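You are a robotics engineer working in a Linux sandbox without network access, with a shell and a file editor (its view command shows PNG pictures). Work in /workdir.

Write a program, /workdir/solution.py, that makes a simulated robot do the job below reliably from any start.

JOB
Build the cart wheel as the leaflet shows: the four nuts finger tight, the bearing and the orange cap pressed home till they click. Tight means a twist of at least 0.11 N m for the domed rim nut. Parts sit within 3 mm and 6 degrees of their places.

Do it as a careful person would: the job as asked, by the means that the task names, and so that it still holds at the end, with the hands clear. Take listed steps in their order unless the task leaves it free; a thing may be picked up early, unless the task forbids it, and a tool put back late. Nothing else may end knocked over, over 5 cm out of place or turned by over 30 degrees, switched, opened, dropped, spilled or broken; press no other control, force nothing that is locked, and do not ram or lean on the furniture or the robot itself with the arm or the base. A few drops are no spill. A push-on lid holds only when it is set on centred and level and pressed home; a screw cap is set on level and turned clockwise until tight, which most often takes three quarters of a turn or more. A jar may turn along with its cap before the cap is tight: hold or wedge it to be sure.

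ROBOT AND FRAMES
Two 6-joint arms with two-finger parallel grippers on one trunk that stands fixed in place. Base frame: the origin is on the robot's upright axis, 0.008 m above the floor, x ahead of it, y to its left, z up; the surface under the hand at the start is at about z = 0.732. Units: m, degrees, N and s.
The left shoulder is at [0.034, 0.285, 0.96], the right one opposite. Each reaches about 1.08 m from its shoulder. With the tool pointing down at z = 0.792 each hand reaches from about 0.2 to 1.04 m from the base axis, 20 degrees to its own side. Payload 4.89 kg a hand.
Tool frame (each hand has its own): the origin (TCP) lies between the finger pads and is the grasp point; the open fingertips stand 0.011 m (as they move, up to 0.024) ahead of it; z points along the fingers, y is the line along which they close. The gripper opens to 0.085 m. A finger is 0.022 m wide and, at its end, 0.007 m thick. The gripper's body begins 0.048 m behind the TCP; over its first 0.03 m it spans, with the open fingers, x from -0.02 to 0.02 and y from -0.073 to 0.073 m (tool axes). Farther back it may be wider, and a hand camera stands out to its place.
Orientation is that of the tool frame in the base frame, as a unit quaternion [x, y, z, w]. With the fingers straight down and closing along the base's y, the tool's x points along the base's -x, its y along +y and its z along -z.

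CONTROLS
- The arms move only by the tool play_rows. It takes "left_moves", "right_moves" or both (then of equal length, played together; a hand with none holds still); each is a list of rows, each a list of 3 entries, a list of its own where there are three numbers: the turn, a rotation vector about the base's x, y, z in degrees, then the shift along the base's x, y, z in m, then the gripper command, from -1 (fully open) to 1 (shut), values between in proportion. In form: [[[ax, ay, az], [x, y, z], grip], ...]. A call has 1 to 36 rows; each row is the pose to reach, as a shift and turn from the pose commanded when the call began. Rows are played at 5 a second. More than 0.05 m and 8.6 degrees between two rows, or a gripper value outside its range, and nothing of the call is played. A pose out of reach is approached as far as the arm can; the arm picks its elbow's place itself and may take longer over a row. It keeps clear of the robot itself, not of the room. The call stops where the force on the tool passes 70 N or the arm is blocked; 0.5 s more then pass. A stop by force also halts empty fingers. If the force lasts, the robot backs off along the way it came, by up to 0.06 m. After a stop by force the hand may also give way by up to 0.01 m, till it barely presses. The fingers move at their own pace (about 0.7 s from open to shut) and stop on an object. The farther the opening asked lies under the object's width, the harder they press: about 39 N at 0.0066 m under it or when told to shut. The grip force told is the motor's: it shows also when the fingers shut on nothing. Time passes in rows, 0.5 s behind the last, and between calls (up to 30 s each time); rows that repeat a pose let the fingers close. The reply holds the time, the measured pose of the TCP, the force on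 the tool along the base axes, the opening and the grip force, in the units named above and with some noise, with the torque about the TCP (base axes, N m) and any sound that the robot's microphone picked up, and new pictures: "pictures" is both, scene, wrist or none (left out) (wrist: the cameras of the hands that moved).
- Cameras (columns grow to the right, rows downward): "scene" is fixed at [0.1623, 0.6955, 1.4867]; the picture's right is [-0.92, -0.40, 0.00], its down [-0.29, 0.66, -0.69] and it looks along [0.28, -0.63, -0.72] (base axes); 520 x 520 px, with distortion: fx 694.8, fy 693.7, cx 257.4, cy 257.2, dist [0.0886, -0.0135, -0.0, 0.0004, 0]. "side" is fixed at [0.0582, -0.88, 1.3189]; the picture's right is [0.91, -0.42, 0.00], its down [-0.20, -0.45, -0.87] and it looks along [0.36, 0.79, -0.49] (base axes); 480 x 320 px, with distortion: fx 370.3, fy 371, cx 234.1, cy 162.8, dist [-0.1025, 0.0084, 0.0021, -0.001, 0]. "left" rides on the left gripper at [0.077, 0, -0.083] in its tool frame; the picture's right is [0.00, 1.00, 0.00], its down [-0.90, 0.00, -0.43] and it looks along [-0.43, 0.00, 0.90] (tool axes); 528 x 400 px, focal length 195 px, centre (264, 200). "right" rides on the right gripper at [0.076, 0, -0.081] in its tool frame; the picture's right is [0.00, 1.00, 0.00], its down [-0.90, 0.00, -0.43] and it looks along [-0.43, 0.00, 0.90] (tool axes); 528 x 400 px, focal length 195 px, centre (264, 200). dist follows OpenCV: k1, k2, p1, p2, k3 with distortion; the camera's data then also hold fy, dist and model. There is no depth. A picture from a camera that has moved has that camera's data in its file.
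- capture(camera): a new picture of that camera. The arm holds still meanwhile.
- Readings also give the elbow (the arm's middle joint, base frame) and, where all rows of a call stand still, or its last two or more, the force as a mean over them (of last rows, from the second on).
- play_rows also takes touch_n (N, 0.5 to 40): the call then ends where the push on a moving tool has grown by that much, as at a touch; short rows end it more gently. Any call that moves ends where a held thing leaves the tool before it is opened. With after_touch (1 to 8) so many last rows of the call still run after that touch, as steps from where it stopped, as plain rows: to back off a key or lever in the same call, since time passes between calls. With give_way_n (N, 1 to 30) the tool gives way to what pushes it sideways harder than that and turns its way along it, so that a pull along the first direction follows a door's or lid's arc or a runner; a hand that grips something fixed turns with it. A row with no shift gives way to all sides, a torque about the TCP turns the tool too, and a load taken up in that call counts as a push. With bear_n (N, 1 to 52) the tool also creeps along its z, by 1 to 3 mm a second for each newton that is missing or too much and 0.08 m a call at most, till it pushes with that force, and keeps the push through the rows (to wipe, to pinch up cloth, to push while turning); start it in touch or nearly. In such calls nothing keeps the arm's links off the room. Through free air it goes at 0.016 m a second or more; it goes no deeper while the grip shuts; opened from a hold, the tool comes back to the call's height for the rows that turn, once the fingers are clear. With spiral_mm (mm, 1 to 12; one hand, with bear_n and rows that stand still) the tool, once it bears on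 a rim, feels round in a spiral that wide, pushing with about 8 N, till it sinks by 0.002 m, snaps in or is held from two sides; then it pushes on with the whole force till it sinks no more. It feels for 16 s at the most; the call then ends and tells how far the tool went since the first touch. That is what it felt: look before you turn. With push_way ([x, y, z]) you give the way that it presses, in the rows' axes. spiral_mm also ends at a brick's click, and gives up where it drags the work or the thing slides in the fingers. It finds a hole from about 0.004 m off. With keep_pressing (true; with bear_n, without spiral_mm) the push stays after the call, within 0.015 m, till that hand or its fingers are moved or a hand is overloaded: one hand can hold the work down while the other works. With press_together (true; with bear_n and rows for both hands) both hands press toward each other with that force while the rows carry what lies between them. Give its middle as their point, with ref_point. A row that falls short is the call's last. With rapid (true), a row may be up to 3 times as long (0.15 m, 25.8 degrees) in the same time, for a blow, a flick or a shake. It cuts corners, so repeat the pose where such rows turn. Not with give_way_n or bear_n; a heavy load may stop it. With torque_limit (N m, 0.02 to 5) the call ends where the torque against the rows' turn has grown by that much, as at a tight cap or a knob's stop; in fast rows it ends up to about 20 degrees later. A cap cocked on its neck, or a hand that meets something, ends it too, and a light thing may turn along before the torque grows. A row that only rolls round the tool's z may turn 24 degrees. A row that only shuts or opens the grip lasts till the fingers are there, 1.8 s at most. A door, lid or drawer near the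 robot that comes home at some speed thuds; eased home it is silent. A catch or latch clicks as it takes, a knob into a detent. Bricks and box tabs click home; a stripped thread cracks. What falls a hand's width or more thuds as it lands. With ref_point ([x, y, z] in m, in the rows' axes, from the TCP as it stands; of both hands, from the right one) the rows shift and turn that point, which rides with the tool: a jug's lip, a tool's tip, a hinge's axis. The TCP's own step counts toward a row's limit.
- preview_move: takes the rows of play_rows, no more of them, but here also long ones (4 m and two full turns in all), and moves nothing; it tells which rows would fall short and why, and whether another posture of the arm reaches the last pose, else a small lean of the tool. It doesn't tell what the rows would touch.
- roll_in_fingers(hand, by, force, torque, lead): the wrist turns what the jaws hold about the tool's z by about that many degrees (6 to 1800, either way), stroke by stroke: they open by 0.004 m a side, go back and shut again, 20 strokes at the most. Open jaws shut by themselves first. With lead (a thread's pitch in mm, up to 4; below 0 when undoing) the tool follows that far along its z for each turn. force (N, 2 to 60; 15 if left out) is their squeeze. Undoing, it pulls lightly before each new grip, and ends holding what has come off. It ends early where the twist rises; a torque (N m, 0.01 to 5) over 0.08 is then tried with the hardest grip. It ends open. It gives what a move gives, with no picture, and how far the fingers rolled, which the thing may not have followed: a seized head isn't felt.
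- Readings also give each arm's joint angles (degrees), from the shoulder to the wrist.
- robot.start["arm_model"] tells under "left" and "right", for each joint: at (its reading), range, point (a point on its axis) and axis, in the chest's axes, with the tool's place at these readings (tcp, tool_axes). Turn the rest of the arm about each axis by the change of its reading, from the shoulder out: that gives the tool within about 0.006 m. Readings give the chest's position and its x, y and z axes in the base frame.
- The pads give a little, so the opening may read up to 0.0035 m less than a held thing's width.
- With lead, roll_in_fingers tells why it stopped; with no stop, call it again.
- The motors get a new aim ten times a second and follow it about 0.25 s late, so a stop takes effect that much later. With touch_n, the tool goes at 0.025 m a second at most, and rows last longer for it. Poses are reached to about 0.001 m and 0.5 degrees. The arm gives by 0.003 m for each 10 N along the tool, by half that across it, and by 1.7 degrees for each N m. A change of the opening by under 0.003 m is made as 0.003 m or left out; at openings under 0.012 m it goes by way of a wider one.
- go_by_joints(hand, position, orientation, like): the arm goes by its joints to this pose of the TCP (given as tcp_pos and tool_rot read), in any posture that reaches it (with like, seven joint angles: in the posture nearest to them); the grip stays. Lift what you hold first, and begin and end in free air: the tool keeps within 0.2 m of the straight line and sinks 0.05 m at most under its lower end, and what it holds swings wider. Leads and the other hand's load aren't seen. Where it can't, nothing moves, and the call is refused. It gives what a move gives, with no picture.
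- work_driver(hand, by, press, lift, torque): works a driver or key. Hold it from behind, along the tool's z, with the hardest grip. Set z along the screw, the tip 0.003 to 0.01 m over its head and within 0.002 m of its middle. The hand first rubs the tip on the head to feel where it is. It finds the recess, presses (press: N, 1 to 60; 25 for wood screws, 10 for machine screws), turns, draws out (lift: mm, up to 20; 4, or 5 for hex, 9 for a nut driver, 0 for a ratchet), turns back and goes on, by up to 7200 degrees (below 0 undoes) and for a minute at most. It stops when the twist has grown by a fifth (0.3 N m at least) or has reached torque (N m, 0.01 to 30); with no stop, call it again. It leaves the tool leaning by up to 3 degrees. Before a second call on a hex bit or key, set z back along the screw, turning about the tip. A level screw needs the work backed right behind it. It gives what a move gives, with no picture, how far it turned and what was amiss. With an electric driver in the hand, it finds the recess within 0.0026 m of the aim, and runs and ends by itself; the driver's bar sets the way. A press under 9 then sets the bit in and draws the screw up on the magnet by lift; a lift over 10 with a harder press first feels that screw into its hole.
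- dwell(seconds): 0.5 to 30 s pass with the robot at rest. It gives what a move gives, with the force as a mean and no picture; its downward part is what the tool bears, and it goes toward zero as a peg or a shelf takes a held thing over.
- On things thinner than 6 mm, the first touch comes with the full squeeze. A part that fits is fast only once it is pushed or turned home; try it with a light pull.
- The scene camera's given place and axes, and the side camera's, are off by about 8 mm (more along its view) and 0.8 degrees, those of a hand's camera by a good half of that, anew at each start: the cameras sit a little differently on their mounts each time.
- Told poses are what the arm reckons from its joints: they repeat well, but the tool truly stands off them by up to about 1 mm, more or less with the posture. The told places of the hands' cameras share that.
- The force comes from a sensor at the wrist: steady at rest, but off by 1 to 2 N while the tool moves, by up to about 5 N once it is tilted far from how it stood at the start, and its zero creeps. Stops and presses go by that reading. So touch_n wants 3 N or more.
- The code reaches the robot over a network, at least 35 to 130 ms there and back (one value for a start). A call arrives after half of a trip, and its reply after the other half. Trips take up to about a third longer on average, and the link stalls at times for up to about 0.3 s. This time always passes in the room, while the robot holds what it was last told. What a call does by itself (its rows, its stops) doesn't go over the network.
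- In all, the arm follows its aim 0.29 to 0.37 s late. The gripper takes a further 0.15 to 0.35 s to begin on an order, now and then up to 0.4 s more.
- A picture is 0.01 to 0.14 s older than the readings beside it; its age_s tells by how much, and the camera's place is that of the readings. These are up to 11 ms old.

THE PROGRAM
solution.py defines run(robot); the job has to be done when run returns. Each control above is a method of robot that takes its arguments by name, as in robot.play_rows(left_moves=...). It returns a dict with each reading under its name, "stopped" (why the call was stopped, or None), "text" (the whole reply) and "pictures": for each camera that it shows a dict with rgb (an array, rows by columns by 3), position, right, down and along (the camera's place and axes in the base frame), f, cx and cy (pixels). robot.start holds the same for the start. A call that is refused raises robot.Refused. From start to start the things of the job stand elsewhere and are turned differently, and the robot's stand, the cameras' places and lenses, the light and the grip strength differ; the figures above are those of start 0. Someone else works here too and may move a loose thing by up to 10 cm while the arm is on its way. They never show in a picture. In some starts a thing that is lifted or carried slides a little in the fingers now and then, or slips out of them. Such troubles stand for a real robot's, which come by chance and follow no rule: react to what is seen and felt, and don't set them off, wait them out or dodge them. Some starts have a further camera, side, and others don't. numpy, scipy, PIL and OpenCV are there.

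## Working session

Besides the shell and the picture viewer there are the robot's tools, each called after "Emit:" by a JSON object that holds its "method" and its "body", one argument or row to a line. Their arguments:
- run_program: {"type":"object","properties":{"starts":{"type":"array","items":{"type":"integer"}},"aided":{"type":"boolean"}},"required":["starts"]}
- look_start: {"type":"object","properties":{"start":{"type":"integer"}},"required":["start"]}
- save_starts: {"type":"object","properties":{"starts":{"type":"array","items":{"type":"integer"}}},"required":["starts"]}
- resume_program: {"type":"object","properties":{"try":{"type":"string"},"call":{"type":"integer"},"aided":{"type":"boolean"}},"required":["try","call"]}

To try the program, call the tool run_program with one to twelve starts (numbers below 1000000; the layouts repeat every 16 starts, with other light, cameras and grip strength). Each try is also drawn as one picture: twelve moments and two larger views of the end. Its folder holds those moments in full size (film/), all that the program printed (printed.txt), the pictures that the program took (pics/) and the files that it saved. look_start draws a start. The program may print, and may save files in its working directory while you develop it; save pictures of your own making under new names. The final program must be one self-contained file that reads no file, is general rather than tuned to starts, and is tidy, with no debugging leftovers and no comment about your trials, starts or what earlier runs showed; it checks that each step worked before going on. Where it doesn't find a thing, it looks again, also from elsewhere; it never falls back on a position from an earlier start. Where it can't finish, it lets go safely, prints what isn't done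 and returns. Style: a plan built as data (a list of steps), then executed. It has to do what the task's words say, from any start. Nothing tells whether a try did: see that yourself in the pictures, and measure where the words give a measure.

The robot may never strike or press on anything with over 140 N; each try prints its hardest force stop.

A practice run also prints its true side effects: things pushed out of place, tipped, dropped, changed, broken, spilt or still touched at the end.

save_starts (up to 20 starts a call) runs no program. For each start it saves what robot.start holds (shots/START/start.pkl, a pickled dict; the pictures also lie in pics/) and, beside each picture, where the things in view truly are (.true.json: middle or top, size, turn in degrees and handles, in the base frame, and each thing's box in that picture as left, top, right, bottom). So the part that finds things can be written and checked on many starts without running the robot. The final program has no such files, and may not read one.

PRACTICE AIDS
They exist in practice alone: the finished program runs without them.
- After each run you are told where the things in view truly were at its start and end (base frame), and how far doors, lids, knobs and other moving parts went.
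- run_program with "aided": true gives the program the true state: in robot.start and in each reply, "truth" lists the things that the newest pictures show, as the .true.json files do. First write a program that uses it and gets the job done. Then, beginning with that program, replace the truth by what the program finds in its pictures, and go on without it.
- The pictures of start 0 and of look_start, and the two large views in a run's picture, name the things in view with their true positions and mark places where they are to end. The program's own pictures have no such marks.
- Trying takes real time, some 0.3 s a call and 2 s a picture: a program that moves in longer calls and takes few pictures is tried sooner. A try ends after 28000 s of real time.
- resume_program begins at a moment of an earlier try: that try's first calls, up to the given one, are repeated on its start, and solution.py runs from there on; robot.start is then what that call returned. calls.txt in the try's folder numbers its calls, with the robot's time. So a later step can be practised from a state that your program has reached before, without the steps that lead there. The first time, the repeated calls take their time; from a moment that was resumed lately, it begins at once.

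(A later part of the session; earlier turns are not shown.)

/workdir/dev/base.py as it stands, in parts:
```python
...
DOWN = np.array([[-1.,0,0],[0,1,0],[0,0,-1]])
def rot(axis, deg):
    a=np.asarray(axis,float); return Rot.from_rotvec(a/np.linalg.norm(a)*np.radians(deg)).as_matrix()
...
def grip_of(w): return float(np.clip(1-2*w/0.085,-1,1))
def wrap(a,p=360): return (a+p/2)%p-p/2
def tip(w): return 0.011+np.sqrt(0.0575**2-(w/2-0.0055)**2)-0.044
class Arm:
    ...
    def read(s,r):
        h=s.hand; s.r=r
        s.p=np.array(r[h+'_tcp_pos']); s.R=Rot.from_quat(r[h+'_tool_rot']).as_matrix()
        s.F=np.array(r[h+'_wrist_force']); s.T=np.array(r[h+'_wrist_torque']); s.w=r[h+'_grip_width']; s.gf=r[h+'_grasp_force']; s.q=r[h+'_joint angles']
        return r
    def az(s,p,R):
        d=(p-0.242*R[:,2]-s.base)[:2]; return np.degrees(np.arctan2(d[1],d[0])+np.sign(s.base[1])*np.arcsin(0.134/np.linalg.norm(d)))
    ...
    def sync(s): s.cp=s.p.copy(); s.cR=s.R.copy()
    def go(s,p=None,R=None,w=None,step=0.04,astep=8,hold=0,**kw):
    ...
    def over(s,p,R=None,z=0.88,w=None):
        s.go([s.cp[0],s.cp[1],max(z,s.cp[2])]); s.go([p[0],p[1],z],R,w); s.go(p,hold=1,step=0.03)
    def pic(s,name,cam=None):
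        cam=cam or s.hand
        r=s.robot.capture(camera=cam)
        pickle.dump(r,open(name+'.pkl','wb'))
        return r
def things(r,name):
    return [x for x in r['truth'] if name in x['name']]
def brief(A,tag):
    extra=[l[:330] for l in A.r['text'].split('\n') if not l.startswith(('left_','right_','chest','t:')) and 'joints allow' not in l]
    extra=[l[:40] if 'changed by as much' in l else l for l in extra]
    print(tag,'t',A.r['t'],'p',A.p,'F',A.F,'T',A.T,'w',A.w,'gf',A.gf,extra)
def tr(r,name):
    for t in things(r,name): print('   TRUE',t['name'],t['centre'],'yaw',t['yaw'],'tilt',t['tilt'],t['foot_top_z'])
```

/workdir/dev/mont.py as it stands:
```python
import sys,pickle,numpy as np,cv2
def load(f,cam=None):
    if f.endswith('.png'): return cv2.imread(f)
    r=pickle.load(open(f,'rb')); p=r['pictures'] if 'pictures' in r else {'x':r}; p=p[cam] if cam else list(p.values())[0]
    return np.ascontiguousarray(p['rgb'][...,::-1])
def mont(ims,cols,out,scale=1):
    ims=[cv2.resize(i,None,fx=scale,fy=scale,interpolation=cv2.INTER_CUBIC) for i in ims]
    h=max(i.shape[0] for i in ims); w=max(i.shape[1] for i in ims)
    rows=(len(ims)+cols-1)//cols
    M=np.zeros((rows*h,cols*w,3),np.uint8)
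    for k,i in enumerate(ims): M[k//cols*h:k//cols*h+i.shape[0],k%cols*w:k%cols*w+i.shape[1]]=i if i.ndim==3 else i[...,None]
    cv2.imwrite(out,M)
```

Emit:
{"method": "resume_program", "body": {
  "try": "005_start0",
  "call": 53,
  "aided": true
}}

```text
start 0: the program ran to its end; ended at 209 s after 95 calls; force stops 0; side effects: none; picture: runs/006_start0/film.png
truly, at the start (base frame, m): flat-free tyre middle [0.442, 0.24, 0.77], turned 180.0 degrees; rim face plate middle [0.493, -0.259, 0.751], turned -68.0 degrees; bearing spacer tube middle [0.558, -0.4, 0.765], turned -3.0 degrees; rim washer middle [0.292, 0.085, 0.754], turned -88.0 degrees; rim washer middle [0.294, 0.023, 0.754], turned -88.0 degrees; rim washer middle [0.296, -0.039, 0.754], turned -88.0 degrees; rim washer middle [0.298, -0.101, 0.754], turned -88.0 degrees; wheel bearing middle [0.565, -0.452, 0.744], turned -81.0 degrees; hub dust cap middle [0.384, -0.435, 0.75], turned 38.0 degrees; domed rim nut middle [0.253, -0.152, 0.739], turned -94.0 degrees; domed rim nut middle [0.301, -0.39, 0.751], turned 109.0 degrees; domed rim nut middle [0.327, -0.178, 0.751], turned 1.0 degrees; domed rim nut middle [0.34, -0.358, 0.751], turned -19.0 degrees; cart wheel leaflet middle [0.771, -0.018, 0.865], turned -94.0 degrees; wheel rim middle [0.423, -0.016, 0.782], turned -88.0 degrees; cart wheel kit board middle [0.423, -0.016, 0.748], turned -88.0 degrees
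truly, at the end (base frame, m): flat-free tyre middle [0.421, -0.017, 0.78], turned -179.0 degrees; rim face plate middle [0.421, -0.017, 0.813], turned -88.0 degrees; bearing spacer tube middle [0.55, -0.402, 0.767], turned -4.0 degrees; rim washer middle [0.46, -0.054, 0.809], turned -94.0 degrees; rim washer middle [0.459, 0.022, 0.809], turned -16.0 degrees; rim washer middle [0.153, -0.048, 0.047], turned 48.0 degrees; rim washer middle [0.322, -0.11, 0.755], turned -131.0 degrees; wheel bearing middle [0.562, -0.459, 0.739], turned -73.0 degrees; hub dust cap middle [0.387, -0.438, 0.758], turned 38.0 degrees; domed rim nut middle [0.253, -0.152, 0.739], turned -94.0 degrees; domed rim nut middle [0.287, -0.396, 0.763], turned -14.0 degrees; domed rim nut middle [0.274, -0.191, 0.763], turned -121.0 degrees; domed rim nut middle [0.315, -0.371, 0.761], turned 72.0 degrees; wheel rim middle [0.42, -0.017, 0.788], turned -88.0 degrees; cart wheel kit board middle [0.419, -0.017, 0.755], turned -89.0 degrees
0 [0.803, 0.805]
   TRUE rim washer [0.46, 0.023, 0.804] yaw -18.0 tilt 0 [0.803, 0.805]
   TRUE rim washer [0.295, -0.039, 0.758] yaw -97.0 tilt 25 [0.751, 0.764]
   TRUE rim washer [0.298, -0.101, 0.754] yaw -88.0 tilt 0 [0.753, 0.755]
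lift t 170.9 p [ 0.2842 -0.0411  0.7751] F [-1.5 -0.8  0.6] T [0.01 0.06 0.02] w 0.0208 gf 39.0 ['stopped in row 7 (right hand): the force']
   TRUE rim washer [0.463, -0.053, 0.804] yaw -98.0 tilt 0 [0.803, 0.805]
   TRUE rim washer [0.46, 0.024, 0.804] yaw -18.0 tilt 0 [0.803, 0.805]
   TRUE rim washer [0.294, -0.039, 0.761] yaw -106.0 tilt 28 [0.753, 0.768]
   TRUE rim washer [0.298, -0.101, 0.754] yaw -88.0 tilt 0 [0.753, 0.755]
out t 172.6 p [ 0.2793 -0.0423  0.7755] F [-5.1 -2.3  1.1] T [-0.06  0.15  0.04] w 0.0052 gf 37.6 ['stopped in row 5 (right hand): the force']
lowered t 178.9 p [0.3761 0.029  0.8381] F [0.3 0.2 0.7] T [0.01 0.07 0.01] w 0.0 gf 28.8 ['stopped in row 3 (right hand): the force']
down t 190.2 p [ 0.289  -0.1072  0.7723] F [0.8 0.2 1.1] T [-0.05  0.13  0.04] w 0.0368 gf 0.1 []
washer shut t 191.7 p [ 0.2891 -0.1073  0.7723] F [ 1.2 -0.8  0.9] T [ 0.04  0.19 -0.08] w 0.0128 gf 38.4 []
   TRUE rim washer [0.463, -0.053, 0.804] yaw -97.0 tilt 0 [0.803, 0.805]
   TRUE rim washer [0.461, 0.024, 0.804] yaw -18.0 tilt 0 [0.803, 0.805]
   TRUE rim washer [0.153, -0.048, 0.047] yaw 48.0 tilt 0 [0.046, 0.048]
   TRUE rim washer [0.321, -0.106, 0.745] yaw -132.0 tilt 180 [0.744, 0.746]
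lift t 193.2 p [ 0.2891 -0.1073  0.7723] F [ 0.7 -0.4  1.1] T [-0.03  0.23 -0.12] w 0.0128 gf 38.7 ['stopped in row 4 (right hand): the force']
   TRUE rim washer [0.463, -0.053, 0.804] yaw -97.0 tilt 0 [0.803, 0.805]
   TRUE rim washer [0.461, 0.024, 0.804] yaw -18.0 tilt 0 [0.803, 0.805]
   TRUE rim washer [0.153, -0.048, 0.047] yaw 48.0 tilt 0 [0.046, 0.048]
   TRUE rim washer [0.321, -0.106, 0.745] yaw -132.0 tilt 180 [0.744, 0.746]
out t 194.3 p [ 0.2891 -0.1073  0.7723] F [1.1 0.4 0.9] T [-0.07  0.07 -0.09] w 0.0128 gf 38.8 ['stopped in row 3 (right hand): the force']
lowered t 199.6 p [ 0.3805 -0.063   0.8474] F [ 0.1 -0.1  3. ] T [-0.08  0.14  0.01] w 0.0 gf 31.3 ['stopped in row 3 (right hand): the force']
   TRUE rim washer [0.46, -0.054, 0.809] yaw -94.0 tilt 2 [0.807, 0.81]
   TRUE rim washer [0.458, 0.022, 0.809] yaw -16.0 tilt 2 [0.807, 0.81]
   TRUE rim washer [0.153, -0.048, 0.047] yaw 48.0 tilt 0 [0.046, 0.048]
   TRUE rim washer [0.322, -0.11, 0.756] yaw -131.0 tilt 178 [0.754, 0.757]
peg 0.024263647914983255
```

```bash
cd /workdir; grep -v "tilt 0 .0.753\|tilt 0 .0.803" runs/006_start0/printed.txt | cut -c1-170 | head -28;  python3 - <<'E'
import sys,glob; sys.path.insert(0,'dev')
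from mont import *
d='runs/006_start0/'
mont([load(d+f'{k}.pkl')[170:290,184:344] for k in ['w0a','w0c','w1a','w1b','w2a','w3a']],3,'v/a.png',3)
E
```

```text
   TRUE flat-free tyre [0.423, -0.015, 0.773] yaw -179.0 tilt 0 [0.747, 0.8]
   TRUE wheel rim [0.423, -0.016, 0.782] yaw -88.0 tilt 0 [0.744, 0.82]
0.1 -> 0.10020000000000001 0.05526364791498328
0.11 -> 0.10980000000000001 0.05536364791498327
0.115 -> 0.115 0.05356364791498325
0.119 -> 0.11900000000000001 0.05146364791498326
0.122 -> 0.12229999999999998 0.046263647914983275
0.1245 -> 0.12469999999999999 0.025663647914983212
down t 123.0 p [0.2825 0.0918 0.7729] F [ 0.3 -0.1  0.4] T [0.02 0.06 0.  ] w 0.0368 gf 0.1 []
washer shut t 124.5 p [0.2824 0.0918 0.773 ] F [0.4 0.  0.4] T [-0.01  0.1   0.  ] w 0.0228 gf 39.2 []
   TRUE rim washer [0.295, -0.039, 0.758] yaw -95.0 tilt 27 [0.751, 0.765]
lift t 126.9 p [0.2824 0.0919 0.7796] F [ 1.  -0.3  0.1] T [ 0.02  0.15 -0.02] w 0.0228 gf 38.7 []
   TRUE rim washer [0.292, 0.085, 0.761] yaw -88.0 tilt 0 [0.759, 0.762]
   TRUE rim washer [0.295, -0.039, 0.758] yaw -95.0 tilt 27 [0.751, 0.765]
out t 129.1 p [0.2731 0.099  0.7797] F [ 0.8 -0.2 -0.1] T [ 0.02  0.12 -0.02] w 0.0228 gf 39.0 []
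lowered t 135.3 p [ 0.4549 -0.0446  0.8339] F [ 0.2 -0.2 -0.6] T [-0.02  0.07  0.  ] w 0.0228 gf 38.6 ['stopped in row 5 (right hand): the force']
down t 144.7 p [0.2829 0.0257 0.7727] F [ 0.1 -0.2  0.6] T [0.   0.05 0.02] w 0.0364 gf 0.0 []
washer shut t 146.2 p [0.2828 0.0257 0.7727] F [ 0.5 -0.2  0.5] T [0.02 0.05 0.03] w 0.0212 gf 38.9 []
   TRUE rim washer [0.295, -0.039, 0.758] yaw -95.0 tilt 27 [0.751, 0.765]
lift t 148.7 p [0.2826 0.026  0.7782] F [-1.3  0.5 -2.3] T [0.02 0.11 0.  ] w 0.0212 gf 39.0 []
   TRUE rim washer [0.294, 0.023, 0.76] yaw -85.0 tilt 0 [0.759, 0.761]
   TRUE rim washer [0.295, -0.039, 0.757] yaw -96.0 tilt 20 [0.751, 0.763]
out t 150.6 p [0.2716 0.0295 0.7795] F [ 0.9 -0.2  0.5] T [0.02 0.15 0.  ] w 0.0212 gf 39.1 []
lowered t 157.6 p [0.4527 0.0156 0.8342] F [ 0.8 -0.4  0.6] T [-0.02  0.18  0.06] w 0.0212 gf 38.6 ['stopped in row 5 (right hand): the force']
down t 167.4 p [ 0.2853 -0.0409  0.7718] F [ 0.  -0.3  0.2] T [0.   0.01 0.02] w 0.0372 gf 0.0 []
washer shut t 168.9 p [ 0.2852 -0.0409  0.7719] F [-0.6 -0.3  0.4] T [ 0.03 -0.01  0.02] w 0.022 gf 38.6 []
   TRUE rim washer [0.295, -0.039, 0.758] yaw -97.0 tilt 25 [0.751, 0.764]
lift t 170.9 p [ 0.2842 -0.0411  0.7751] F [-1.5 -0.8  0.6] T [0.01 0.06 0.02] w 0.0208 gf 39.0 ['stopped in row 7 (right hand): the force']
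```

View /workdir/v/a.png

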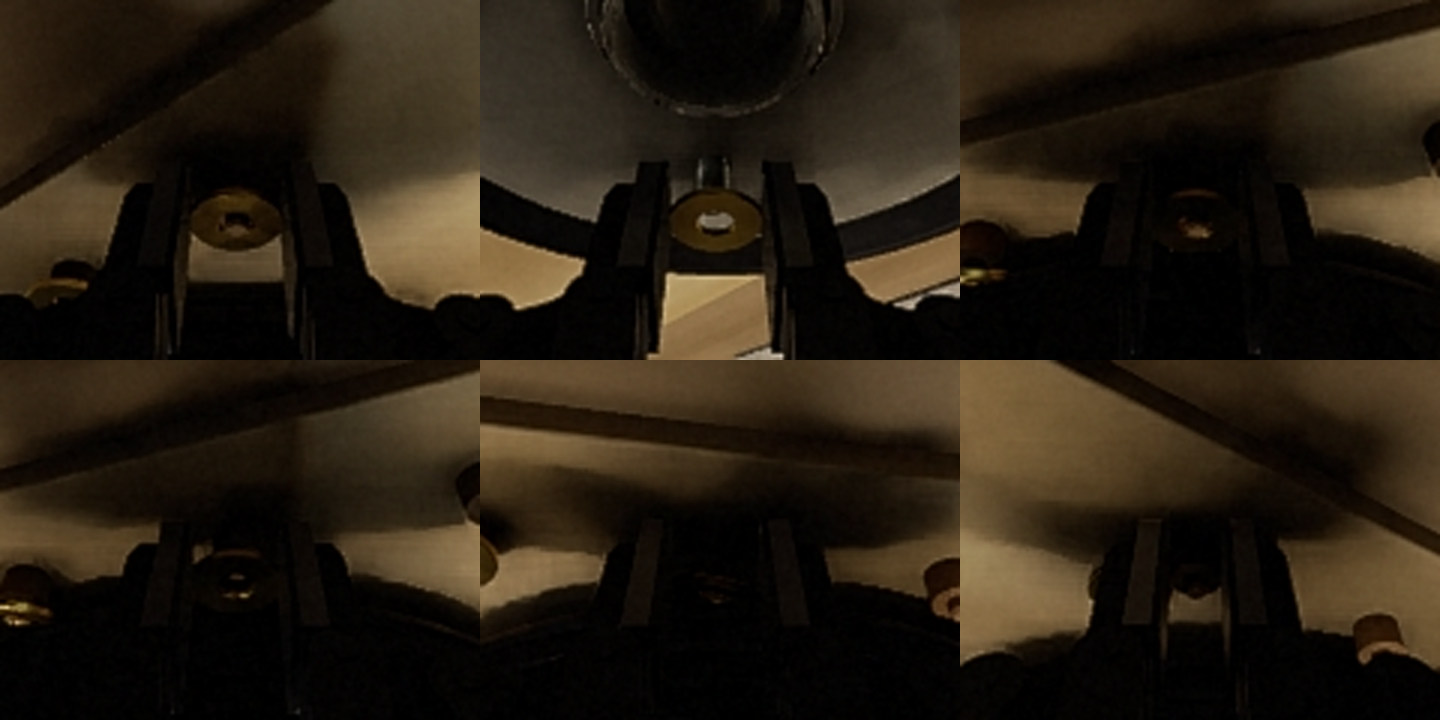

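```bash
cd /workdir; cat dev/base.py > solution.py; cat >> solution.py <<'E'
def run(robot):
    L=Arm(robot,'left'); A=Arm(robot,'right')
    L.go([0.6,0.5,1.1])
    t=things(robot.start,'wheel rim')[0]; c=np.array(t['centre']); zb=c[2]-0.038; c[2]=zb; ry=t['yaw']
    W=things(robot.start,'washer')
    for k,t in enumerate(W):
        sq=[0.0215,0.020,0.018,0.0][k]
        wp=np.array(t['centre']); wp[2]=zb+0.004+tip(0.023)
        A.over(wp,DOWN,w=0.037,z=zb+0.13); A.go(w=sq); s=f'sq {sq} peg {A.w} {A.gf};'
        spots=[c+rot(Z,ry+90)@[0.125,-0.1+0.06*k,tip(0.023)],c+rot(Z,ry+90)@[0.135,-0.1+0.06*k,tip(0.023)]]
        for j in range(4):
            p=spots[j%2]
            A.over(p+[0,0,0.006],DOWN,z=zb+0.13); s+=f' arr {A.w}'
            A.go(p-[0,0,0.003],step=0.001,touch_n=3); z=A.p[2]; s+=f' z {(z-p[2])*1000:.1f}'
            A.go(w=0.033); A.go(A.cp+[0,0,0.01])
            if j==3: break
            A.go([p[0],p[1],z+0.0003],step=0.003,hold=1); s+=f' dz {(A.p[2]-z)*1000:.1f}'; A.go(w=sq); s+=f' | flat {A.w} {A.gf} Fz {A.F[2]}'
            A.go(A.cp+[0,0,0.12]); s+=f' up {A.w}'; A.go(A.cp+[0,-0.2,0],rot(Z,60)@DOWN)
        print(s)
    tr(A.pic('a','scene'),'washer')
E
```

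```text
(no output)
```

Emit:
{"method": "run_program", "body": {
  "starts": [0,5],
  "aided": true
}}

```text
start 0: the program ran to its end; ended at 269 s after 162 calls; force stops 0; side effects: none; picture: runs/007_start0/film.png
truly, at the start (base frame, m): flat-free tyre middle [0.442, 0.24, 0.77], turned 180.0 degrees; rim face plate middle [0.493, -0.259, 0.751], turned -68.0 degrees; bearing spacer tube middle [0.558, -0.4, 0.765], turned -3.0 degrees; rim washer middle [0.292, 0.085, 0.754], turned -88.0 degrees; rim washer middle [0.294, 0.023, 0.754], turned -88.0 degrees; rim washer middle [0.296, -0.039, 0.754], turned -88.0 degrees; rim washer middle [0.298, -0.101, 0.754], turned -88.0 degrees; wheel bearing middle [0.565, -0.452, 0.744], turned -81.0 degrees; hub dust cap middle [0.384, -0.435, 0.75], turned 38.0 degrees; domed rim nut middle [0.253, -0.152, 0.739], turned -94.0 degrees; domed rim nut middle [0.301, -0.39, 0.751], turned 109.0 degrees; domed rim nut middle [0.327, -0.178, 0.751], turned 1.0 degrees; domed rim nut middle [0.34, -0.358, 0.751], turned -19.0 degrees; cart wheel leaflet middle [0.771, -0.018, 0.865], turned -94.0 degrees; wheel rim middle [0.423, -0.016, 0.782], turned -88.0 degrees; cart wheel kit board middle [0.423, -0.016, 0.748], turned -88.0 degrees
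truly, at the end (base frame, m): flat-free tyre middle [0.442, 0.24, 0.77], turned 180.0 degrees; rim face plate middle [0.493, -0.259, 0.751], turned -68.0 degrees; bearing spacer tube middle [0.558, -0.4, 0.765], turned -3.0 degrees; rim washer middle [0.551, -0.111, 0.745], turned -87.0 degrees; rim washer middle [0.55, -0.051, 0.745], turned -87.0 degrees; rim washer middle [0.548, 0.009, 0.745], turned -87.0 degrees; rim washer middle [0.545, 0.068, 0.745], turned -87.0 degrees; wheel bearing middle [0.565, -0.452, 0.744], turned -81.0 degrees; hub dust cap middle [0.384, -0.435, 0.75], turned 38.0 degrees; domed rim nut middle [0.253, -0.152, 0.739], turned -94.0 degrees; domed rim nut middle [0.301, -0.39, 0.751], turned 109.0 degrees; domed rim nut middle [0.327, -0.178, 0.751], turned 1.0 degrees; domed rim nut middle [0.34, -0.358, 0.751], turned -19.0 degrees; wheel rim middle [0.423, -0.016, 0.782], turned -88.0 degrees; cart wheel kit board middle [0.423, -0.016, 0.748], turned -88.0 degrees; cart wheel leaflet middle [0.771, -0.018, 0.865], turned -94.0 degrees
sq 0.0215 peg 0.0228 3.7; arr 0.0228 z -0.4 dz 0.6 | flat 0.022 0.9 Fz 0.7 up 0.0216 arr 0.0216 z 0.8 dz 0.4 | flat 0.0216 0.1 Fz -0.4 up 0.0216 arr 0.0216 z 1.0 dz 1.1 | flat 0.0216 0.1 Fz 0.3 up 0.0216 arr 0.0216 z 0.7
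sq 0.02 peg 0.0228 17.5; arr 0.0228 z -0.3 dz 0.4 | flat 0.0204 0.0 Fz 4.1 up 0.0204 arr 0.0204 z 1.7 dz -0.1 | flat 0.0204 0.1 Fz 0.1 up 0.0204 arr 0.0204 z 1.6 dz 0.3 | flat 0.0204 0.1 Fz 0.3 up 0.0204 arr 0.0204 z 1.9
sq 0.018 peg 0.0228 22.8; arr 0.0228 z -0.2 dz 0.4 | flat 0.0176 0.0 Fz 4.5 up 0.0176 arr 0.0176 z 1.9 dz 0.4 | flat 0.0176 0.1 Fz 0.2 up 0.0176 arr 0.0176 z 1.8 dz 0.6 | flat 0.0176 0.0 Fz 0.5 up 0.018 arr 0.0176 z 1.8
sq 0.0 peg 0.0228 38.8; arr 0.0228 z -0.1 dz 0.7 | flat 0.0 28.7 Fz 4.4 up 0.0 arr 0.0 z 1.6 dz 0.2 | flat 0.0 31.4 Fz -0.2 up 0.0 arr 0.0 z 1.8 dz 0.4 | flat 0.0 31.5 Fz 0.2 up 0.0 arr 0.0 z 1.4
   TRUE rim washer [0.551, -0.111, 0.745] yaw -87.0 tilt 0 [0.744, 0.746]
   TRUE rim washer [0.55, -0.051, 0.745] yaw -87.0 tilt 0 [0.744, 0.746]
   TRUE rim washer [0.548, 0.009, 0.745] yaw -87.0 tilt 0 [0.744, 0.746]
   TRUE rim washer [0.545, 0.068, 0.745] yaw -87.0 tilt 0 [0.744, 0.746]

start 5: the program ran to its end; ended at 262 s after 162 calls; force stops 0; side effects: none; picture: runs/007_start5/film.png
truly, at the start (base frame, m): flat-free tyre middle [0.453, 0.375, 0.783], turned 133.0 degrees; rim face plate middle [0.503, -0.206, 0.764], turned -72.0 degrees; bearing spacer tube middle [0.33, -0.264, 0.778], turned -105.0 degrees; rim washer middle [0.327, 0.151, 0.767], turned -92.0 degrees; rim washer middle [0.325, 0.089, 0.767], turned -92.0 degrees; rim washer middle [0.322, 0.027, 0.767], turned -92.0 degrees; rim washer middle [0.32, -0.035, 0.767], turned -92.0 degrees; wheel bearing middle [0.564, -0.386, 0.763], turned 156.0 degrees; hub dust cap middle [0.468, -0.458, 0.751], turned -4.0 degrees; domed rim nut middle [0.372, -0.108, 0.763], turned 156.0 degrees; domed rim nut middle [0.383, -0.431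, 0.751], turned -46.0 degrees; domed rim nut middle [0.279, 0.121, 0.751], turned -170.0 degrees; domed rim nut middle [0.33, -0.203, 0.763], turned -107.0 degrees; cart wheel leaflet middle [0.799, -0.021, 0.877], turned -108.0 degrees; wheel rim middle [0.451, 0.041, 0.795], turned -92.0 degrees; cart wheel kit board middle [0.451, 0.041, 0.761], turned -92.0 degrees
truly, at the end (base frame, m): flat-free tyre middle [0.453, 0.375, 0.783], turned 133.0 degrees; rim face plate middle [0.503, -0.206, 0.764], turned -72.0 degrees; bearing spacer tube middle [0.33, -0.264, 0.778], turned -105.0 degrees; rim washer middle [0.327, 0.151, 0.767], turned -93.0 degrees; rim washer middle [0.575, -0.003, 0.758], turned -95.0 degrees; rim washer middle [0.576, 0.057, 0.758], turned -94.0 degrees; rim washer middle [0.579, 0.117, 0.758], turned -95.0 degrees; wheel bearing middle [0.564, -0.386, 0.763], turned 156.0 degrees; hub dust cap middle [0.468, -0.458, 0.751], turned -4.0 degrees; domed rim nut middle [0.372, -0.108, 0.763], turned 156.0 degrees; domed rim nut middle [0.383, -0.431, 0.751], turned -46.0 degrees; domed rim nut middle [0.279, 0.121, 0.751], turned -170.0 degrees; domed rim nut middle [0.33, -0.203, 0.763], turned -107.0 degrees; wheel rim middle [0.451, 0.041, 0.795], turned -92.0 degrees; cart wheel kit board middle [0.451, 0.041, 0.761], turned -92.0 degrees; cart wheel leaflet middle [0.799, -0.021, 0.877], turned -108.0 degrees
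sq 0.0215 peg 0.0229 45.9; arr 0.0211 z -0.1 dz 0.0 | flat 0.0211 0.0 Fz 0.1 up 0.0211 arr 0.0211 z -0.2 dz 0.5 | flat 0.0211 0.0 Fz 0.0 up 0.0211 arr 0.0211 z -0.2 dz 0.0 | flat 0.0211 0.1 Fz 0.2 up 0.0211 arr 0.0211 z -0.2
sq 0.02 peg 0.0229 18.0; arr 0.0229 z -0.4 dz 0.5 | flat 0.02 0.1 Fz 3.7 up 0.02 arr 0.02 z 1.2 dz 0.4 | flat 0.02 0.0 Fz 0.2 up 0.02 arr 0.02 z 1.5 dz 0.1 | flat 0.02 0.1 Fz 0.5 up 0.02 arr 0.02 z 1.6
sq 0.018 peg 0.0229 19.0; arr 0.0229 z -0.3 dz 0.5 | flat 0.0176 0.1 Fz 3.3 up 0.018 arr 0.018 z 1.6 dz 0.0 | flat 0.018 0.0 Fz 0.1 up 0.018 arr 0.018 z 1.7 dz 0.3 | flat 0.018 0.1 Fz 0.6 up 0.018 arr 0.018 z 2.0
sq 0.0 peg 0.0229 49.1; arr 0.0229 z -0.4 dz 0.0 | flat 0.0 39.0 Fz 4.6 up 0.0 arr 0.0 z 1.5 dz 0.6 | flat 0.0 39.6 Fz 0.1 up 0.0 arr 0.0 z 1.5 dz -0.1 | flat 0.0 39.2 Fz 0.6 up 0.0 arr 0.0 z 1.6
   TRUE rim washer [0.327, 0.151, 0.767] yaw -93.0 tilt 0 [0.766, 0.768]
   TRUE rim washer [0.575, -0.003, 0.758] yaw -95.0 tilt 0 [0.757, 0.759]
   TRUE rim washer [0.576, 0.057, 0.758] yaw -94.0 tilt 0 [0.757, 0.759]
   TRUE rim washer [0.579, 0.117, 0.758] yaw -95.0 tilt 0 [0.757, 0.759]
```

```bash
cd /workdir; cat dev/base.py > solution.py; cat >> solution.py <<'E'
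def run(robot):
    L=Arm(robot,'left'); A=Arm(robot,'right')
    A.go(A.cp+[0,0,0.1],w=0.035)
    zb=0.7438
    for j,(lean,press,sq) in enumerate([(0,0.001,0),(0,0.003,0),(0,0.006,0),(0,0.003,0.018),(20,0.001,0),(20,0.003,0),(35,0.002,0),(10,0.002,0.018)]):
        t=things(A.pic('a','scene'),'washer')[j%4]
        R=rot(Y,lean)@DOWN; hold=np.array([-0.011 if lean else 0,0,tip(0.03)])
        p=np.array(t['centre']); p[2]=zb; p=p-R@hold
        A.over(p+[0,0,0.006],R,w=0.031,z=zb+0.13); A.go(p-[0,0,0.003],step=0.001,touch_n=3); z=A.p[2]
        A.go(A.cp-[0,0,press],hold=1); s=f'lean {lean} press {press} z {(z-p[2])*1000:.1f} Fz {A.F[2]}'
        A.go(w=sq); s+=f' | flat {A.w} {A.gf} Fz {A.F[2]} dz {(A.p[2]-z)*1000:.1f}'
        A.go(A.cp+[0,0,0.01],step=0.002); s+=f' up {A.w}'; A.go(A.cp+[0,0,0.08]); s+=f' up {A.w} {A.gf}'; A.pic(f'h{j}')
        A.go(p+[0,0,0.006]); A.go(p-[0,0,0.003],step=0.001,touch_n=3); A.go(w=0.033); A.go(A.cp+[0,0,0.1])
        print(s)
E
```

```text
(no output)
```

Emit:
{"method": "resume_program", "body": {
  "try": "007_start0",
  "call": 161,
  "aided": true
}}

```text
start 0: the program ran to its end; ended at 417 s after 113 calls; force stops 0; side effects: none; picture: runs/008_start0/film.png
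truly, at the start (base frame, m): flat-free tyre middle [0.442, 0.24, 0.77], turned 180.0 degrees; rim face plate middle [0.493, -0.259, 0.751], turned -68.0 degrees; bearing spacer tube middle [0.558, -0.4, 0.765], turned -3.0 degrees; rim washer middle [0.292, 0.085, 0.754], turned -88.0 degrees; rim washer middle [0.294, 0.023, 0.754], turned -88.0 degrees; rim washer middle [0.296, -0.039, 0.754], turned -88.0 degrees; rim washer middle [0.298, -0.101, 0.754], turned -88.0 degrees; wheel bearing middle [0.565, -0.452, 0.744], turned -81.0 degrees; hub dust cap middle [0.384, -0.435, 0.75], turned 38.0 degrees; domed rim nut middle [0.253, -0.152, 0.739], turned -94.0 degrees; domed rim nut middle [0.301, -0.39, 0.751], turned 109.0 degrees; domed rim nut middle [0.327, -0.178, 0.751], turned 1.0 degrees; domed rim nut middle [0.34, -0.358, 0.751], turned -19.0 degrees; cart wheel leaflet middle [0.771, -0.018, 0.865], turned -94.0 degrees; wheel rim middle [0.423, -0.016, 0.782], turned -88.0 degrees; cart wheel kit board middle [0.423, -0.016, 0.748], turned -88.0 degrees
truly, at the end (base frame, m): flat-free tyre middle [0.442, 0.24, 0.77], turned 180.0 degrees; rim face plate middle [0.493, -0.259, 0.751], turned -68.0 degrees; bearing spacer tube middle [0.558, -0.4, 0.765], turned -3.0 degrees; rim washer middle [0.55, -0.11, 0.745], turned -88.0 degrees; rim washer middle [0.55, -0.049, 0.745], turned -83.0 degrees; rim washer middle [0.548, 0.01, 0.745], turned -85.0 degrees; rim washer middle [0.546, 0.069, 0.745], turned -82.0 degrees; wheel bearing middle [0.565, -0.452, 0.744], turned -81.0 degrees; hub dust cap middle [0.384, -0.435, 0.75], turned 38.0 degrees; domed rim nut middle [0.253, -0.152, 0.739], turned -94.0 degrees; domed rim nut middle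 [0.301, -0.39, 0.751], turned 109.0 degrees; domed rim nut middle [0.327, -0.178, 0.751], turned 1.0 degrees; domed rim nut middle [0.34, -0.358, 0.751], turned -19.0 degrees; wheel rim middle [0.423, -0.016, 0.782], turned -88.0 degrees; cart wheel kit board middle [0.423, -0.016, 0.748], turned -88.0 degrees; cart wheel leaflet middle [0.771, -0.018, 0.865], turned -94.0 degrees
lean 0 press 0.001 z -0.2 Fz 3.3 | flat 0.0 28.7 Fz 1.7 dz 2.6 up 0.0 up 0.0 31.4
lean 0 press 0.003 z 0.1 Fz 7.2 | flat 0.0 4.5 Fz 14.3 dz 2.1 up 0.0 up 0.0 30.9
lean 0 press 0.006 z 0.1 Fz 13.8 | flat 0.0 28.7 Fz 18.3 dz 2.3 up 0.0 up 0.0 29.4
lean 0 press 0.003 z -0.1 Fz 7.1 | flat 0.0224 17.3 Fz 8.1 dz 0.6 up 0.0168 up 0.0168 0.1
lean 20 press 0.001 z -0.3 Fz 2.5 | flat 0.0 28.8 Fz 7.0 dz 1.7 up 0.0 up 0.0 31.4
lean 20 press 0.003 z 0.1 Fz 6.8 | flat 0.0 28.8 Fz 10.2 dz 1.1 up 0.0 up 0.0 31.7
lean 35 press 0.002 z 0.2 Fz 4.0 | flat 0.0 29.2 Fz 7.2 dz 1.0 up 0.0 up 0.0 31.1
lean 10 press 0.002 z 0.1 Fz 4.4 | flat 0.0168 2.1 Fz 7.2 dz 1.9 up 0.0168 up 0.0192 0.1
```

```bash
cd /workdir; cat dev/base.py > solution.py; cat >> solution.py <<'E'
def run(robot):
    L=Arm(robot,'left'); A=Arm(robot,'right')
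    A.go(A.cp+[0,0,0.1],w=0.035)
    zb=0.7438
    t=things(A.pic('a','scene'),'washer')[1]
    p=np.array(t['centre']); p[2]=zb+tip(0.023)
    A.over(p+[0,0,0.006],DOWN,w=0.027,z=zb+0.13)
    for press in (-0.0003,0.0007,0.002,0.005):
      for sq in (0.0215,0.0208,0.020,0.019):
        A.go(p+[0,0,0.004],w=0.027,hold=1); A.go(p-[0,0,0.003],step=0.001,touch_n=3); z=A.p[2]
        A.go(A.cp-[0,0,press],hold=1); s=f'press {press} sq {sq} z {(z-p[2])*1000:.1f} Fz {A.F[2]} dz {(A.p[2]-p[2])*1000:.1f} w {A.w}'
        A.go(w=sq); s+=f' | flat {A.w} {A.gf} F {A.F} dz {(A.p[2]-p[2])*1000:.1f}'
        A.go([p[0],p[1],z],step=0.0005); s+=f' ease {A.w} {A.gf} dz {(A.p[2]-p[2])*1000:.1f}'
        A.go(A.cp+[0,0,0.005],step=0.001,hold=5); s+=f' up {A.w} {A.gf}'
        if A.gf>1: A.go(p-[0,0,0.003],step=0.001,touch_n=3)
        A.go(w=0.027)
        print(s)
    tr(A.pic('b'),'washer')
    A.go(A.cp+[0,0,0.03],w=0); A.go([0.493,-0.31,0.80]);A.pic('c')
E
```

```text
(no output)
```

Emit:
{"method": "resume_program", "body": {
  "try": "007_start0",
  "call": 161,
  "aided": true
}}

```text
start 0: the program ran to its end; ended at 489 s after 131 calls; force stops 0; side effects: none; picture: runs/009_start0/film.png
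truly, at the start (base frame, m): flat-free tyre middle [0.442, 0.24, 0.77], turned 180.0 degrees; rim face plate middle [0.493, -0.259, 0.751], turned -68.0 degrees; bearing spacer tube middle [0.558, -0.4, 0.765], turned -3.0 degrees; rim washer middle [0.292, 0.085, 0.754], turned -88.0 degrees; rim washer middle [0.294, 0.023, 0.754], turned -88.0 degrees; rim washer middle [0.296, -0.039, 0.754], turned -88.0 degrees; rim washer middle [0.298, -0.101, 0.754], turned -88.0 degrees; wheel bearing middle [0.565, -0.452, 0.744], turned -81.0 degrees; hub dust cap middle [0.384, -0.435, 0.75], turned 38.0 degrees; domed rim nut middle [0.253, -0.152, 0.739], turned -94.0 degrees; domed rim nut middle [0.301, -0.39, 0.751], turned 109.0 degrees; domed rim nut middle [0.327, -0.178, 0.751], turned 1.0 degrees; domed rim nut middle [0.34, -0.358, 0.751], turned -19.0 degrees; cart wheel leaflet middle [0.771, -0.018, 0.865], turned -94.0 degrees; wheel rim middle [0.423, -0.016, 0.782], turned -88.0 degrees; cart wheel kit board middle [0.423, -0.016, 0.748], turned -88.0 degrees
truly, at the end (base frame, m): flat-free tyre middle [0.442, 0.24, 0.77], turned 180.0 degrees; rim face plate middle [0.493, -0.258, 0.751], turned -68.0 degrees; bearing spacer tube middle [0.558, -0.399, 0.765], turned -3.0 degrees; rim washer middle [0.551, -0.111, 0.745], turned -87.0 degrees; rim washer middle [0.55, -0.051, 0.745], turned -67.0 degrees; rim washer middle [0.548, 0.009, 0.745], turned -87.0 degrees; rim washer middle [0.545, 0.068, 0.745], turned -87.0 degrees; wheel bearing middle [0.565, -0.453, 0.744], turned -81.0 degrees; hub dust cap middle [0.384, -0.435, 0.75], turned 38.0 degrees; domed rim nut middle [0.253, -0.152, 0.739], turned -94.0 degrees; domed rim nut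 middle [0.301, -0.39, 0.751], turned 109.0 degrees; domed rim nut middle [0.327, -0.178, 0.751], turned 1.0 degrees; domed rim nut middle [0.34, -0.358, 0.751], turned -19.0 degrees; wheel rim middle [0.423, -0.016, 0.782], turned -88.0 degrees; cart wheel kit board middle [0.423, -0.016, 0.748], turned -88.0 degrees; cart wheel leaflet middle [0.771, -0.018, 0.865], turned -94.0 degrees
press -0.0003 sq 0.0215 z -0.2 Fz -0.1 dz -0.2 w 0.0268 | flat 0.0224 1.5 F [0.1 0.9 1.9] dz 0.4 ease 0.0224 0.9 dz 0.4 up 0.022 0.0
press -0.0003 sq 0.0208 z -0.1 Fz 0.4 dz -0.1 w 0.0268 | flat 0.0168 0.1 F [-1.2 -0.8  5.6] dz 1.8 ease 0.0168 0.0 dz 1.8 up 0.0196 0.1
press -0.0003 sq 0.02 z -0.1 Fz 0.2 dz -0.1 w 0.0268 | flat 0.02 0.0 F [ 0.6 -0.2  3.4] dz 1.8 ease 0.02 0.1 dz 1.7 up 0.02 0.1
press -0.0003 sq 0.019 z -0.3 Fz 0.2 dz -0.3 w 0.0268 | flat 0.0196 0.6 F [1.5 0.3 4.1] dz 1.8 ease 0.0196 0.1 dz 1.8 up 0.0192 0.1
press 0.0007 sq 0.0215 z -0.2 Fz 3.0 dz -0.2 w 0.0276 | flat 0.0224 1.1 F [-0.4 -1.8  3.6] dz 0.2 ease 0.022 0.7 dz 0.8 up 0.022 0.0
press 0.0007 sq 0.0208 z -0.2 Fz 2.1 dz -0.2 w 0.0268 | flat 0.0216 1.7 F [0.6 0.3 0.5] dz 0.7 ease 0.0216 0.7 dz 0.7 up 0.0212 0.0
press 0.0007 sq 0.02 z -0.2 Fz 3.1 dz -0.2 w 0.0272 | flat 0.0232 1.1 F [ 1.1 -0.2  0.3] dz 0.1 ease 0.0212 2.5 dz 0.2 up 0.0212 2.5
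press 0.0007 sq 0.019 z -0.2 Fz 2.8 dz -0.2 w 0.0268 | flat 0.0208 17.1 F [0.  0.4 3.2] dz 0.1 ease 0.0208 16.9 dz 0.1 up 0.0208 17.3
press 0.002 sq 0.0215 z -0.3 Fz 4.7 dz -0.4 w 0.0272 | flat 0.0212 5.9 F [-2.6 -0.8  8.3] dz -0.1 ease 0.0212 6.4 dz 0.0 up 0.0212 6.0
press 0.002 sq 0.0208 z -0.1 Fz 4.7 dz -0.1 w 0.0268 | flat 0.0212 7.2 F [-0.7 -0.1  5.3] dz 0.2 ease 0.0212 7.7 dz 0.2 up 0.0212 7.1
press 0.002 sq 0.02 z -0.2 Fz 4.3 dz -0.2 w 0.0276 | flat 0.0212 10.7 F [-1.5  0.   5.7] dz 0.2 ease 0.0212 10.8 dz 0.2 up 0.0212 11.2
press 0.002 sq 0.019 z -0.3 Fz 4.0 dz -0.3 w 0.0272 | flat 0.0212 18.6 F [-1.1 -0.8  4.5] dz 0.1 ease 0.0212 18.3 dz 0.1 up 0.0212 18.6
press 0.005 sq 0.0215 z -0.1 Fz 10.8 dz -0.1 w 0.0272 | flat 0.0212 5.1 F [-3.  -2.4 12.3] dz 0.3 ease 0.0212 5.3 dz 0.3 up 0.0212 5.2
press 0.005 sq 0.0208 z -0.2 Fz 11.9 dz -0.3 w 0.0268 | flat 0.0212 8.2 F [-1.5 -1.3 12.1] dz 0.0 ease 0.0212 8.4 dz 0.1 up 0.0212 7.5
press 0.005 sq 0.02 z -0.3 Fz 11.8 dz -0.3 w 0.0276 | flat 0.0212 15.0 F [-0.2 -0.6  8.3] dz 0.1 ease 0.0212 14.4 dz 0.1 up 0.0212 14.3
press 0.005 sq 0.019 z -0.4 Fz 12.1 dz -0.4 w 0.0276 | flat 0.0212 18.2 F [-2.1 -0.2 10.2] dz 0.0 ease 0.0212 17.7 dz 0.0 up 0.0212 18.0
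   TRUE rim washer [0.551, -0.111, 0.745] yaw -87.0 tilt 0 [0.744, 0.746]
   TRUE rim washer [0.55, -0.051, 0.745] yaw -67.0 tilt 0 [0.744, 0.746]
   TRUE rim washer [0.548, 0.009, 0.745] yaw -87.0 tilt 0 [0.744, 0.746]
   TRUE rim washer [0.545, 0.068, 0.745] yaw -87.0 tilt 0 [0.744, 0.746]
```

```bash
cd /workdir; cat dev/base.py > solution.py; cat >> solution.py <<'E'
def near(r,name,p):
    return min(things(r,name),key=lambda t:np.linalg.norm(np.array(t['centre'])-p))
def run(robot):
    L=Arm(robot,'left'); A=Arm(robot,'right')
    zb=0.7438; c=np.array([0.4238,-0.0152,zb]); ry=-88; top=0.0588
    for k,(n,yaw,a) in enumerate([([0.34,-0.358,zb],-19,ry+45),([0.327,-0.178,zb],1,ry-45)]):
        R=rot(Z,yaw+90)@DOWN; hold=np.array([-0.0045,0,tip(0.015)+0.0005])
        p=np.array(n)-R@hold
        A.over(p+[0,0,0.015],R,w=0.03); A.go(p,step=0.003,touch_n=4); A.go(w=0); brief(A,'shut')
        st=c+rot(Z,ry)@[0.062,0,top]
        R=DOWN
        for i in range(5): R=rot(Z,A.az(st-0.024*R[:,2],R)-90)@rot(Y,76)@DOWN
        foot=np.array([-0.013,0,tip(0.015)-0.006])
        A.go(A.cp+[0,0,0.11]); print(near(A.pic(f'n{k}a'),'nut',A.p))
        A.go(st-R@foot+[0,0,0.05],R); A.show('side'); A.go(st-R@foot+[0,0,0.008])
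        A.go(st-R@foot-[0,0,0.003],step=0.001,touch_n=3); brief(A,'down'); print((A.p-(st-R@foot))*1000); print(near(A.pic(f'n{k}b'),'nut',A.p)); A.pic(f'n{k}s','side')
        A.go(w=0.026); A.go(A.cp+[0,0,0.04]); A.go(st+[0,0,0.055],DOWN,hold=1); t=near(A.pic(f'n{k}c'),'nut',st); print(t)
        if t['tilt']>5: continue
        p=np.array(t['centre']); p[2]=zb+top+tip(0.013)+0.001
        A.go(p+[0,0,0.02],rot(Z,wrap(t['yaw']+90,60)-90)@DOWN); A.go(p,step=0.004,touch_n=4); A.go(w=0); brief(A,'shut')
        sp=c+rot(Z,a)@[0.054,0,0.0711+0.001+tip(0.013)]
        A.over(sp+[0,0,0.003],rot(Z,wrap(a,180))@DOWN,z=sp[2]+0.012); print(near(A.pic(f'n{k}d'),'nut',A.p))
        A.go(sp-[0,0,0.008],step=0.001,touch_n=3); brief(A,'on stud'); print((A.p-sp)*1000)
        if k==1: A.go(hold=4,bear_n=6,spiral_mm=2); brief(A,'spiral'); print((A.p-sp)*1000)
        print(near(A.pic(f'n{k}e'),'nut',A.p))
        for j in range(3):
            A.read(robot.roll_in_fingers(hand='right',by=1800,lead=1.25,torque=0.2)); A.sync(); A.g=grip_of(A.w); brief(A,'roll'); print((A.p-sp)*1000); print(near(A.pic(f'n{k}f'),'nut',A.p))
            if A.r['stopped']: break
        A.go(A.cp+[0,0,0.04])
E
```

```text
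(no output)
```

Emit:
{"method": "resume_program", "body": {
  "try": "005_start0",
  "call": 94,
  "aided": true
}}

```text
start 0: the program crashed; ended at 156 s after 8 calls; force stops 2, the hardest at 100 N; side effects: wh nut is still touched; picture: runs/010_start0/film.png
truly, at the start (base frame, m): flat-free tyre middle [0.442, 0.24, 0.77], turned 180.0 degrees; rim face plate middle [0.493, -0.259, 0.751], turned -68.0 degrees; bearing spacer tube middle [0.558, -0.4, 0.765], turned -3.0 degrees; rim washer middle [0.292, 0.085, 0.754], turned -88.0 degrees; rim washer middle [0.294, 0.023, 0.754], turned -88.0 degrees; rim washer middle [0.296, -0.039, 0.754], turned -88.0 degrees; rim washer middle [0.298, -0.101, 0.754], turned -88.0 degrees; wheel bearing middle [0.565, -0.452, 0.744], turned -81.0 degrees; hub dust cap middle [0.384, -0.435, 0.75], turned 38.0 degrees; domed rim nut middle [0.253, -0.152, 0.739], turned -94.0 degrees; domed rim nut middle [0.301, -0.39, 0.751], turned 109.0 degrees; domed rim nut middle [0.327, -0.178, 0.751], turned 1.0 degrees; domed rim nut middle [0.34, -0.358, 0.751], turned -19.0 degrees; cart wheel leaflet middle [0.771, -0.018, 0.865], turned -94.0 degrees; wheel rim middle [0.423, -0.016, 0.782], turned -88.0 degrees; cart wheel kit board middle [0.423, -0.016, 0.748], turned -88.0 degrees
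truly, at the end (base frame, m): flat-free tyre middle [0.425, -0.015, 0.773], turned 179.0 degrees; rim face plate middle [0.424, -0.015, 0.807], turned -88.0 degrees; bearing spacer tube middle [0.558, -0.4, 0.765], turned -3.0 degrees; rim washer middle [0.463, -0.052, 0.804], turned -131.0 degrees; rim washer middle [0.294, 0.023, 0.754], turned -88.0 degrees; rim washer middle [0.301, -0.038, 0.754], turned -85.0 degrees; rim washer middle [0.386, -0.055, 0.804], turned -40.0 degrees; wheel bearing middle [0.565, -0.452, 0.744], turned -81.0 degrees; hub dust cap middle [0.384, -0.435, 0.75], turned 38.0 degrees; domed rim nut middle [0.253, -0.152, 0.739], turned -94.0 degrees; domed rim nut middle [0.301, -0.39, 0.751], turned 109.0 degrees; domed rim nut middle [0.327, -0.178, 0.751], turned 1.0 degrees; domed rim nut middle [0.427, -0.075, 0.861], turned 172.0 degrees; wheel rim middle [0.424, -0.015, 0.782], turned -88.0 degrees; cart wheel kit board middle [0.423, -0.016, 0.748], turned -88.0 degrees; cart wheel leaflet middle [0.771, -0.018, 0.865], turned -94.0 degrees
shut t 145.8 p [ 0.3388 -0.3622  0.7694] F [0.  0.1 0.2] T [-0.03  0.03  0.  ] w 0.0148 gf 38.3 ['stops so far: 2, the hardest at 100 N']
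{'name': 'domed rim nut', 'centre': [0.341, -0.358, 0.86], 'size': [0.015, 0.013, 0.017], 'yaw': -19.0, 'tilt': 90, 'foot_top_z': [0.854, 0.867]}
Traceback (most recent call last):
  File "solution.py", line 79, in run
    A.go(st-R@foot+[0,0,0.05],R); A.show('side'); A.go(st-R@foot+[0,0,0.008])
                                  ^^^^^^
AttributeError: 'Arm' object has no attribute 'show'
```

```bash
cd /workdir; sed "s/'name': 'domed rim nut', //; s/'size': [^]]*], //; s/'stops so far[^']*',\? \?//" runs/010_start0/printed.txt | head -22
```

```text
shut t 145.8 p [ 0.3388 -0.3622  0.7694] F [0.  0.1 0.2] T [-0.03  0.03  0.  ] w 0.0148 gf 38.3 []
{'centre': [0.341, -0.358, 0.86], 'yaw': -19.0, 'tilt': 90, 'foot_top_z': [0.854, 0.867]}
Traceback (most recent call last):
  File "solution.py", line 79, in run
    A.go(st-R@foot+[0,0,0.05],R); A.show('side'); A.go(st-R@foot+[0,0,0.008])
                                  ^^^^^^
AttributeError: 'Arm' object has no attribute 'show'
```

```bash
cd /workdir; sed -i "s/A.show('side')/print(A.q)/" solution.py
```

```text
(no output)
```

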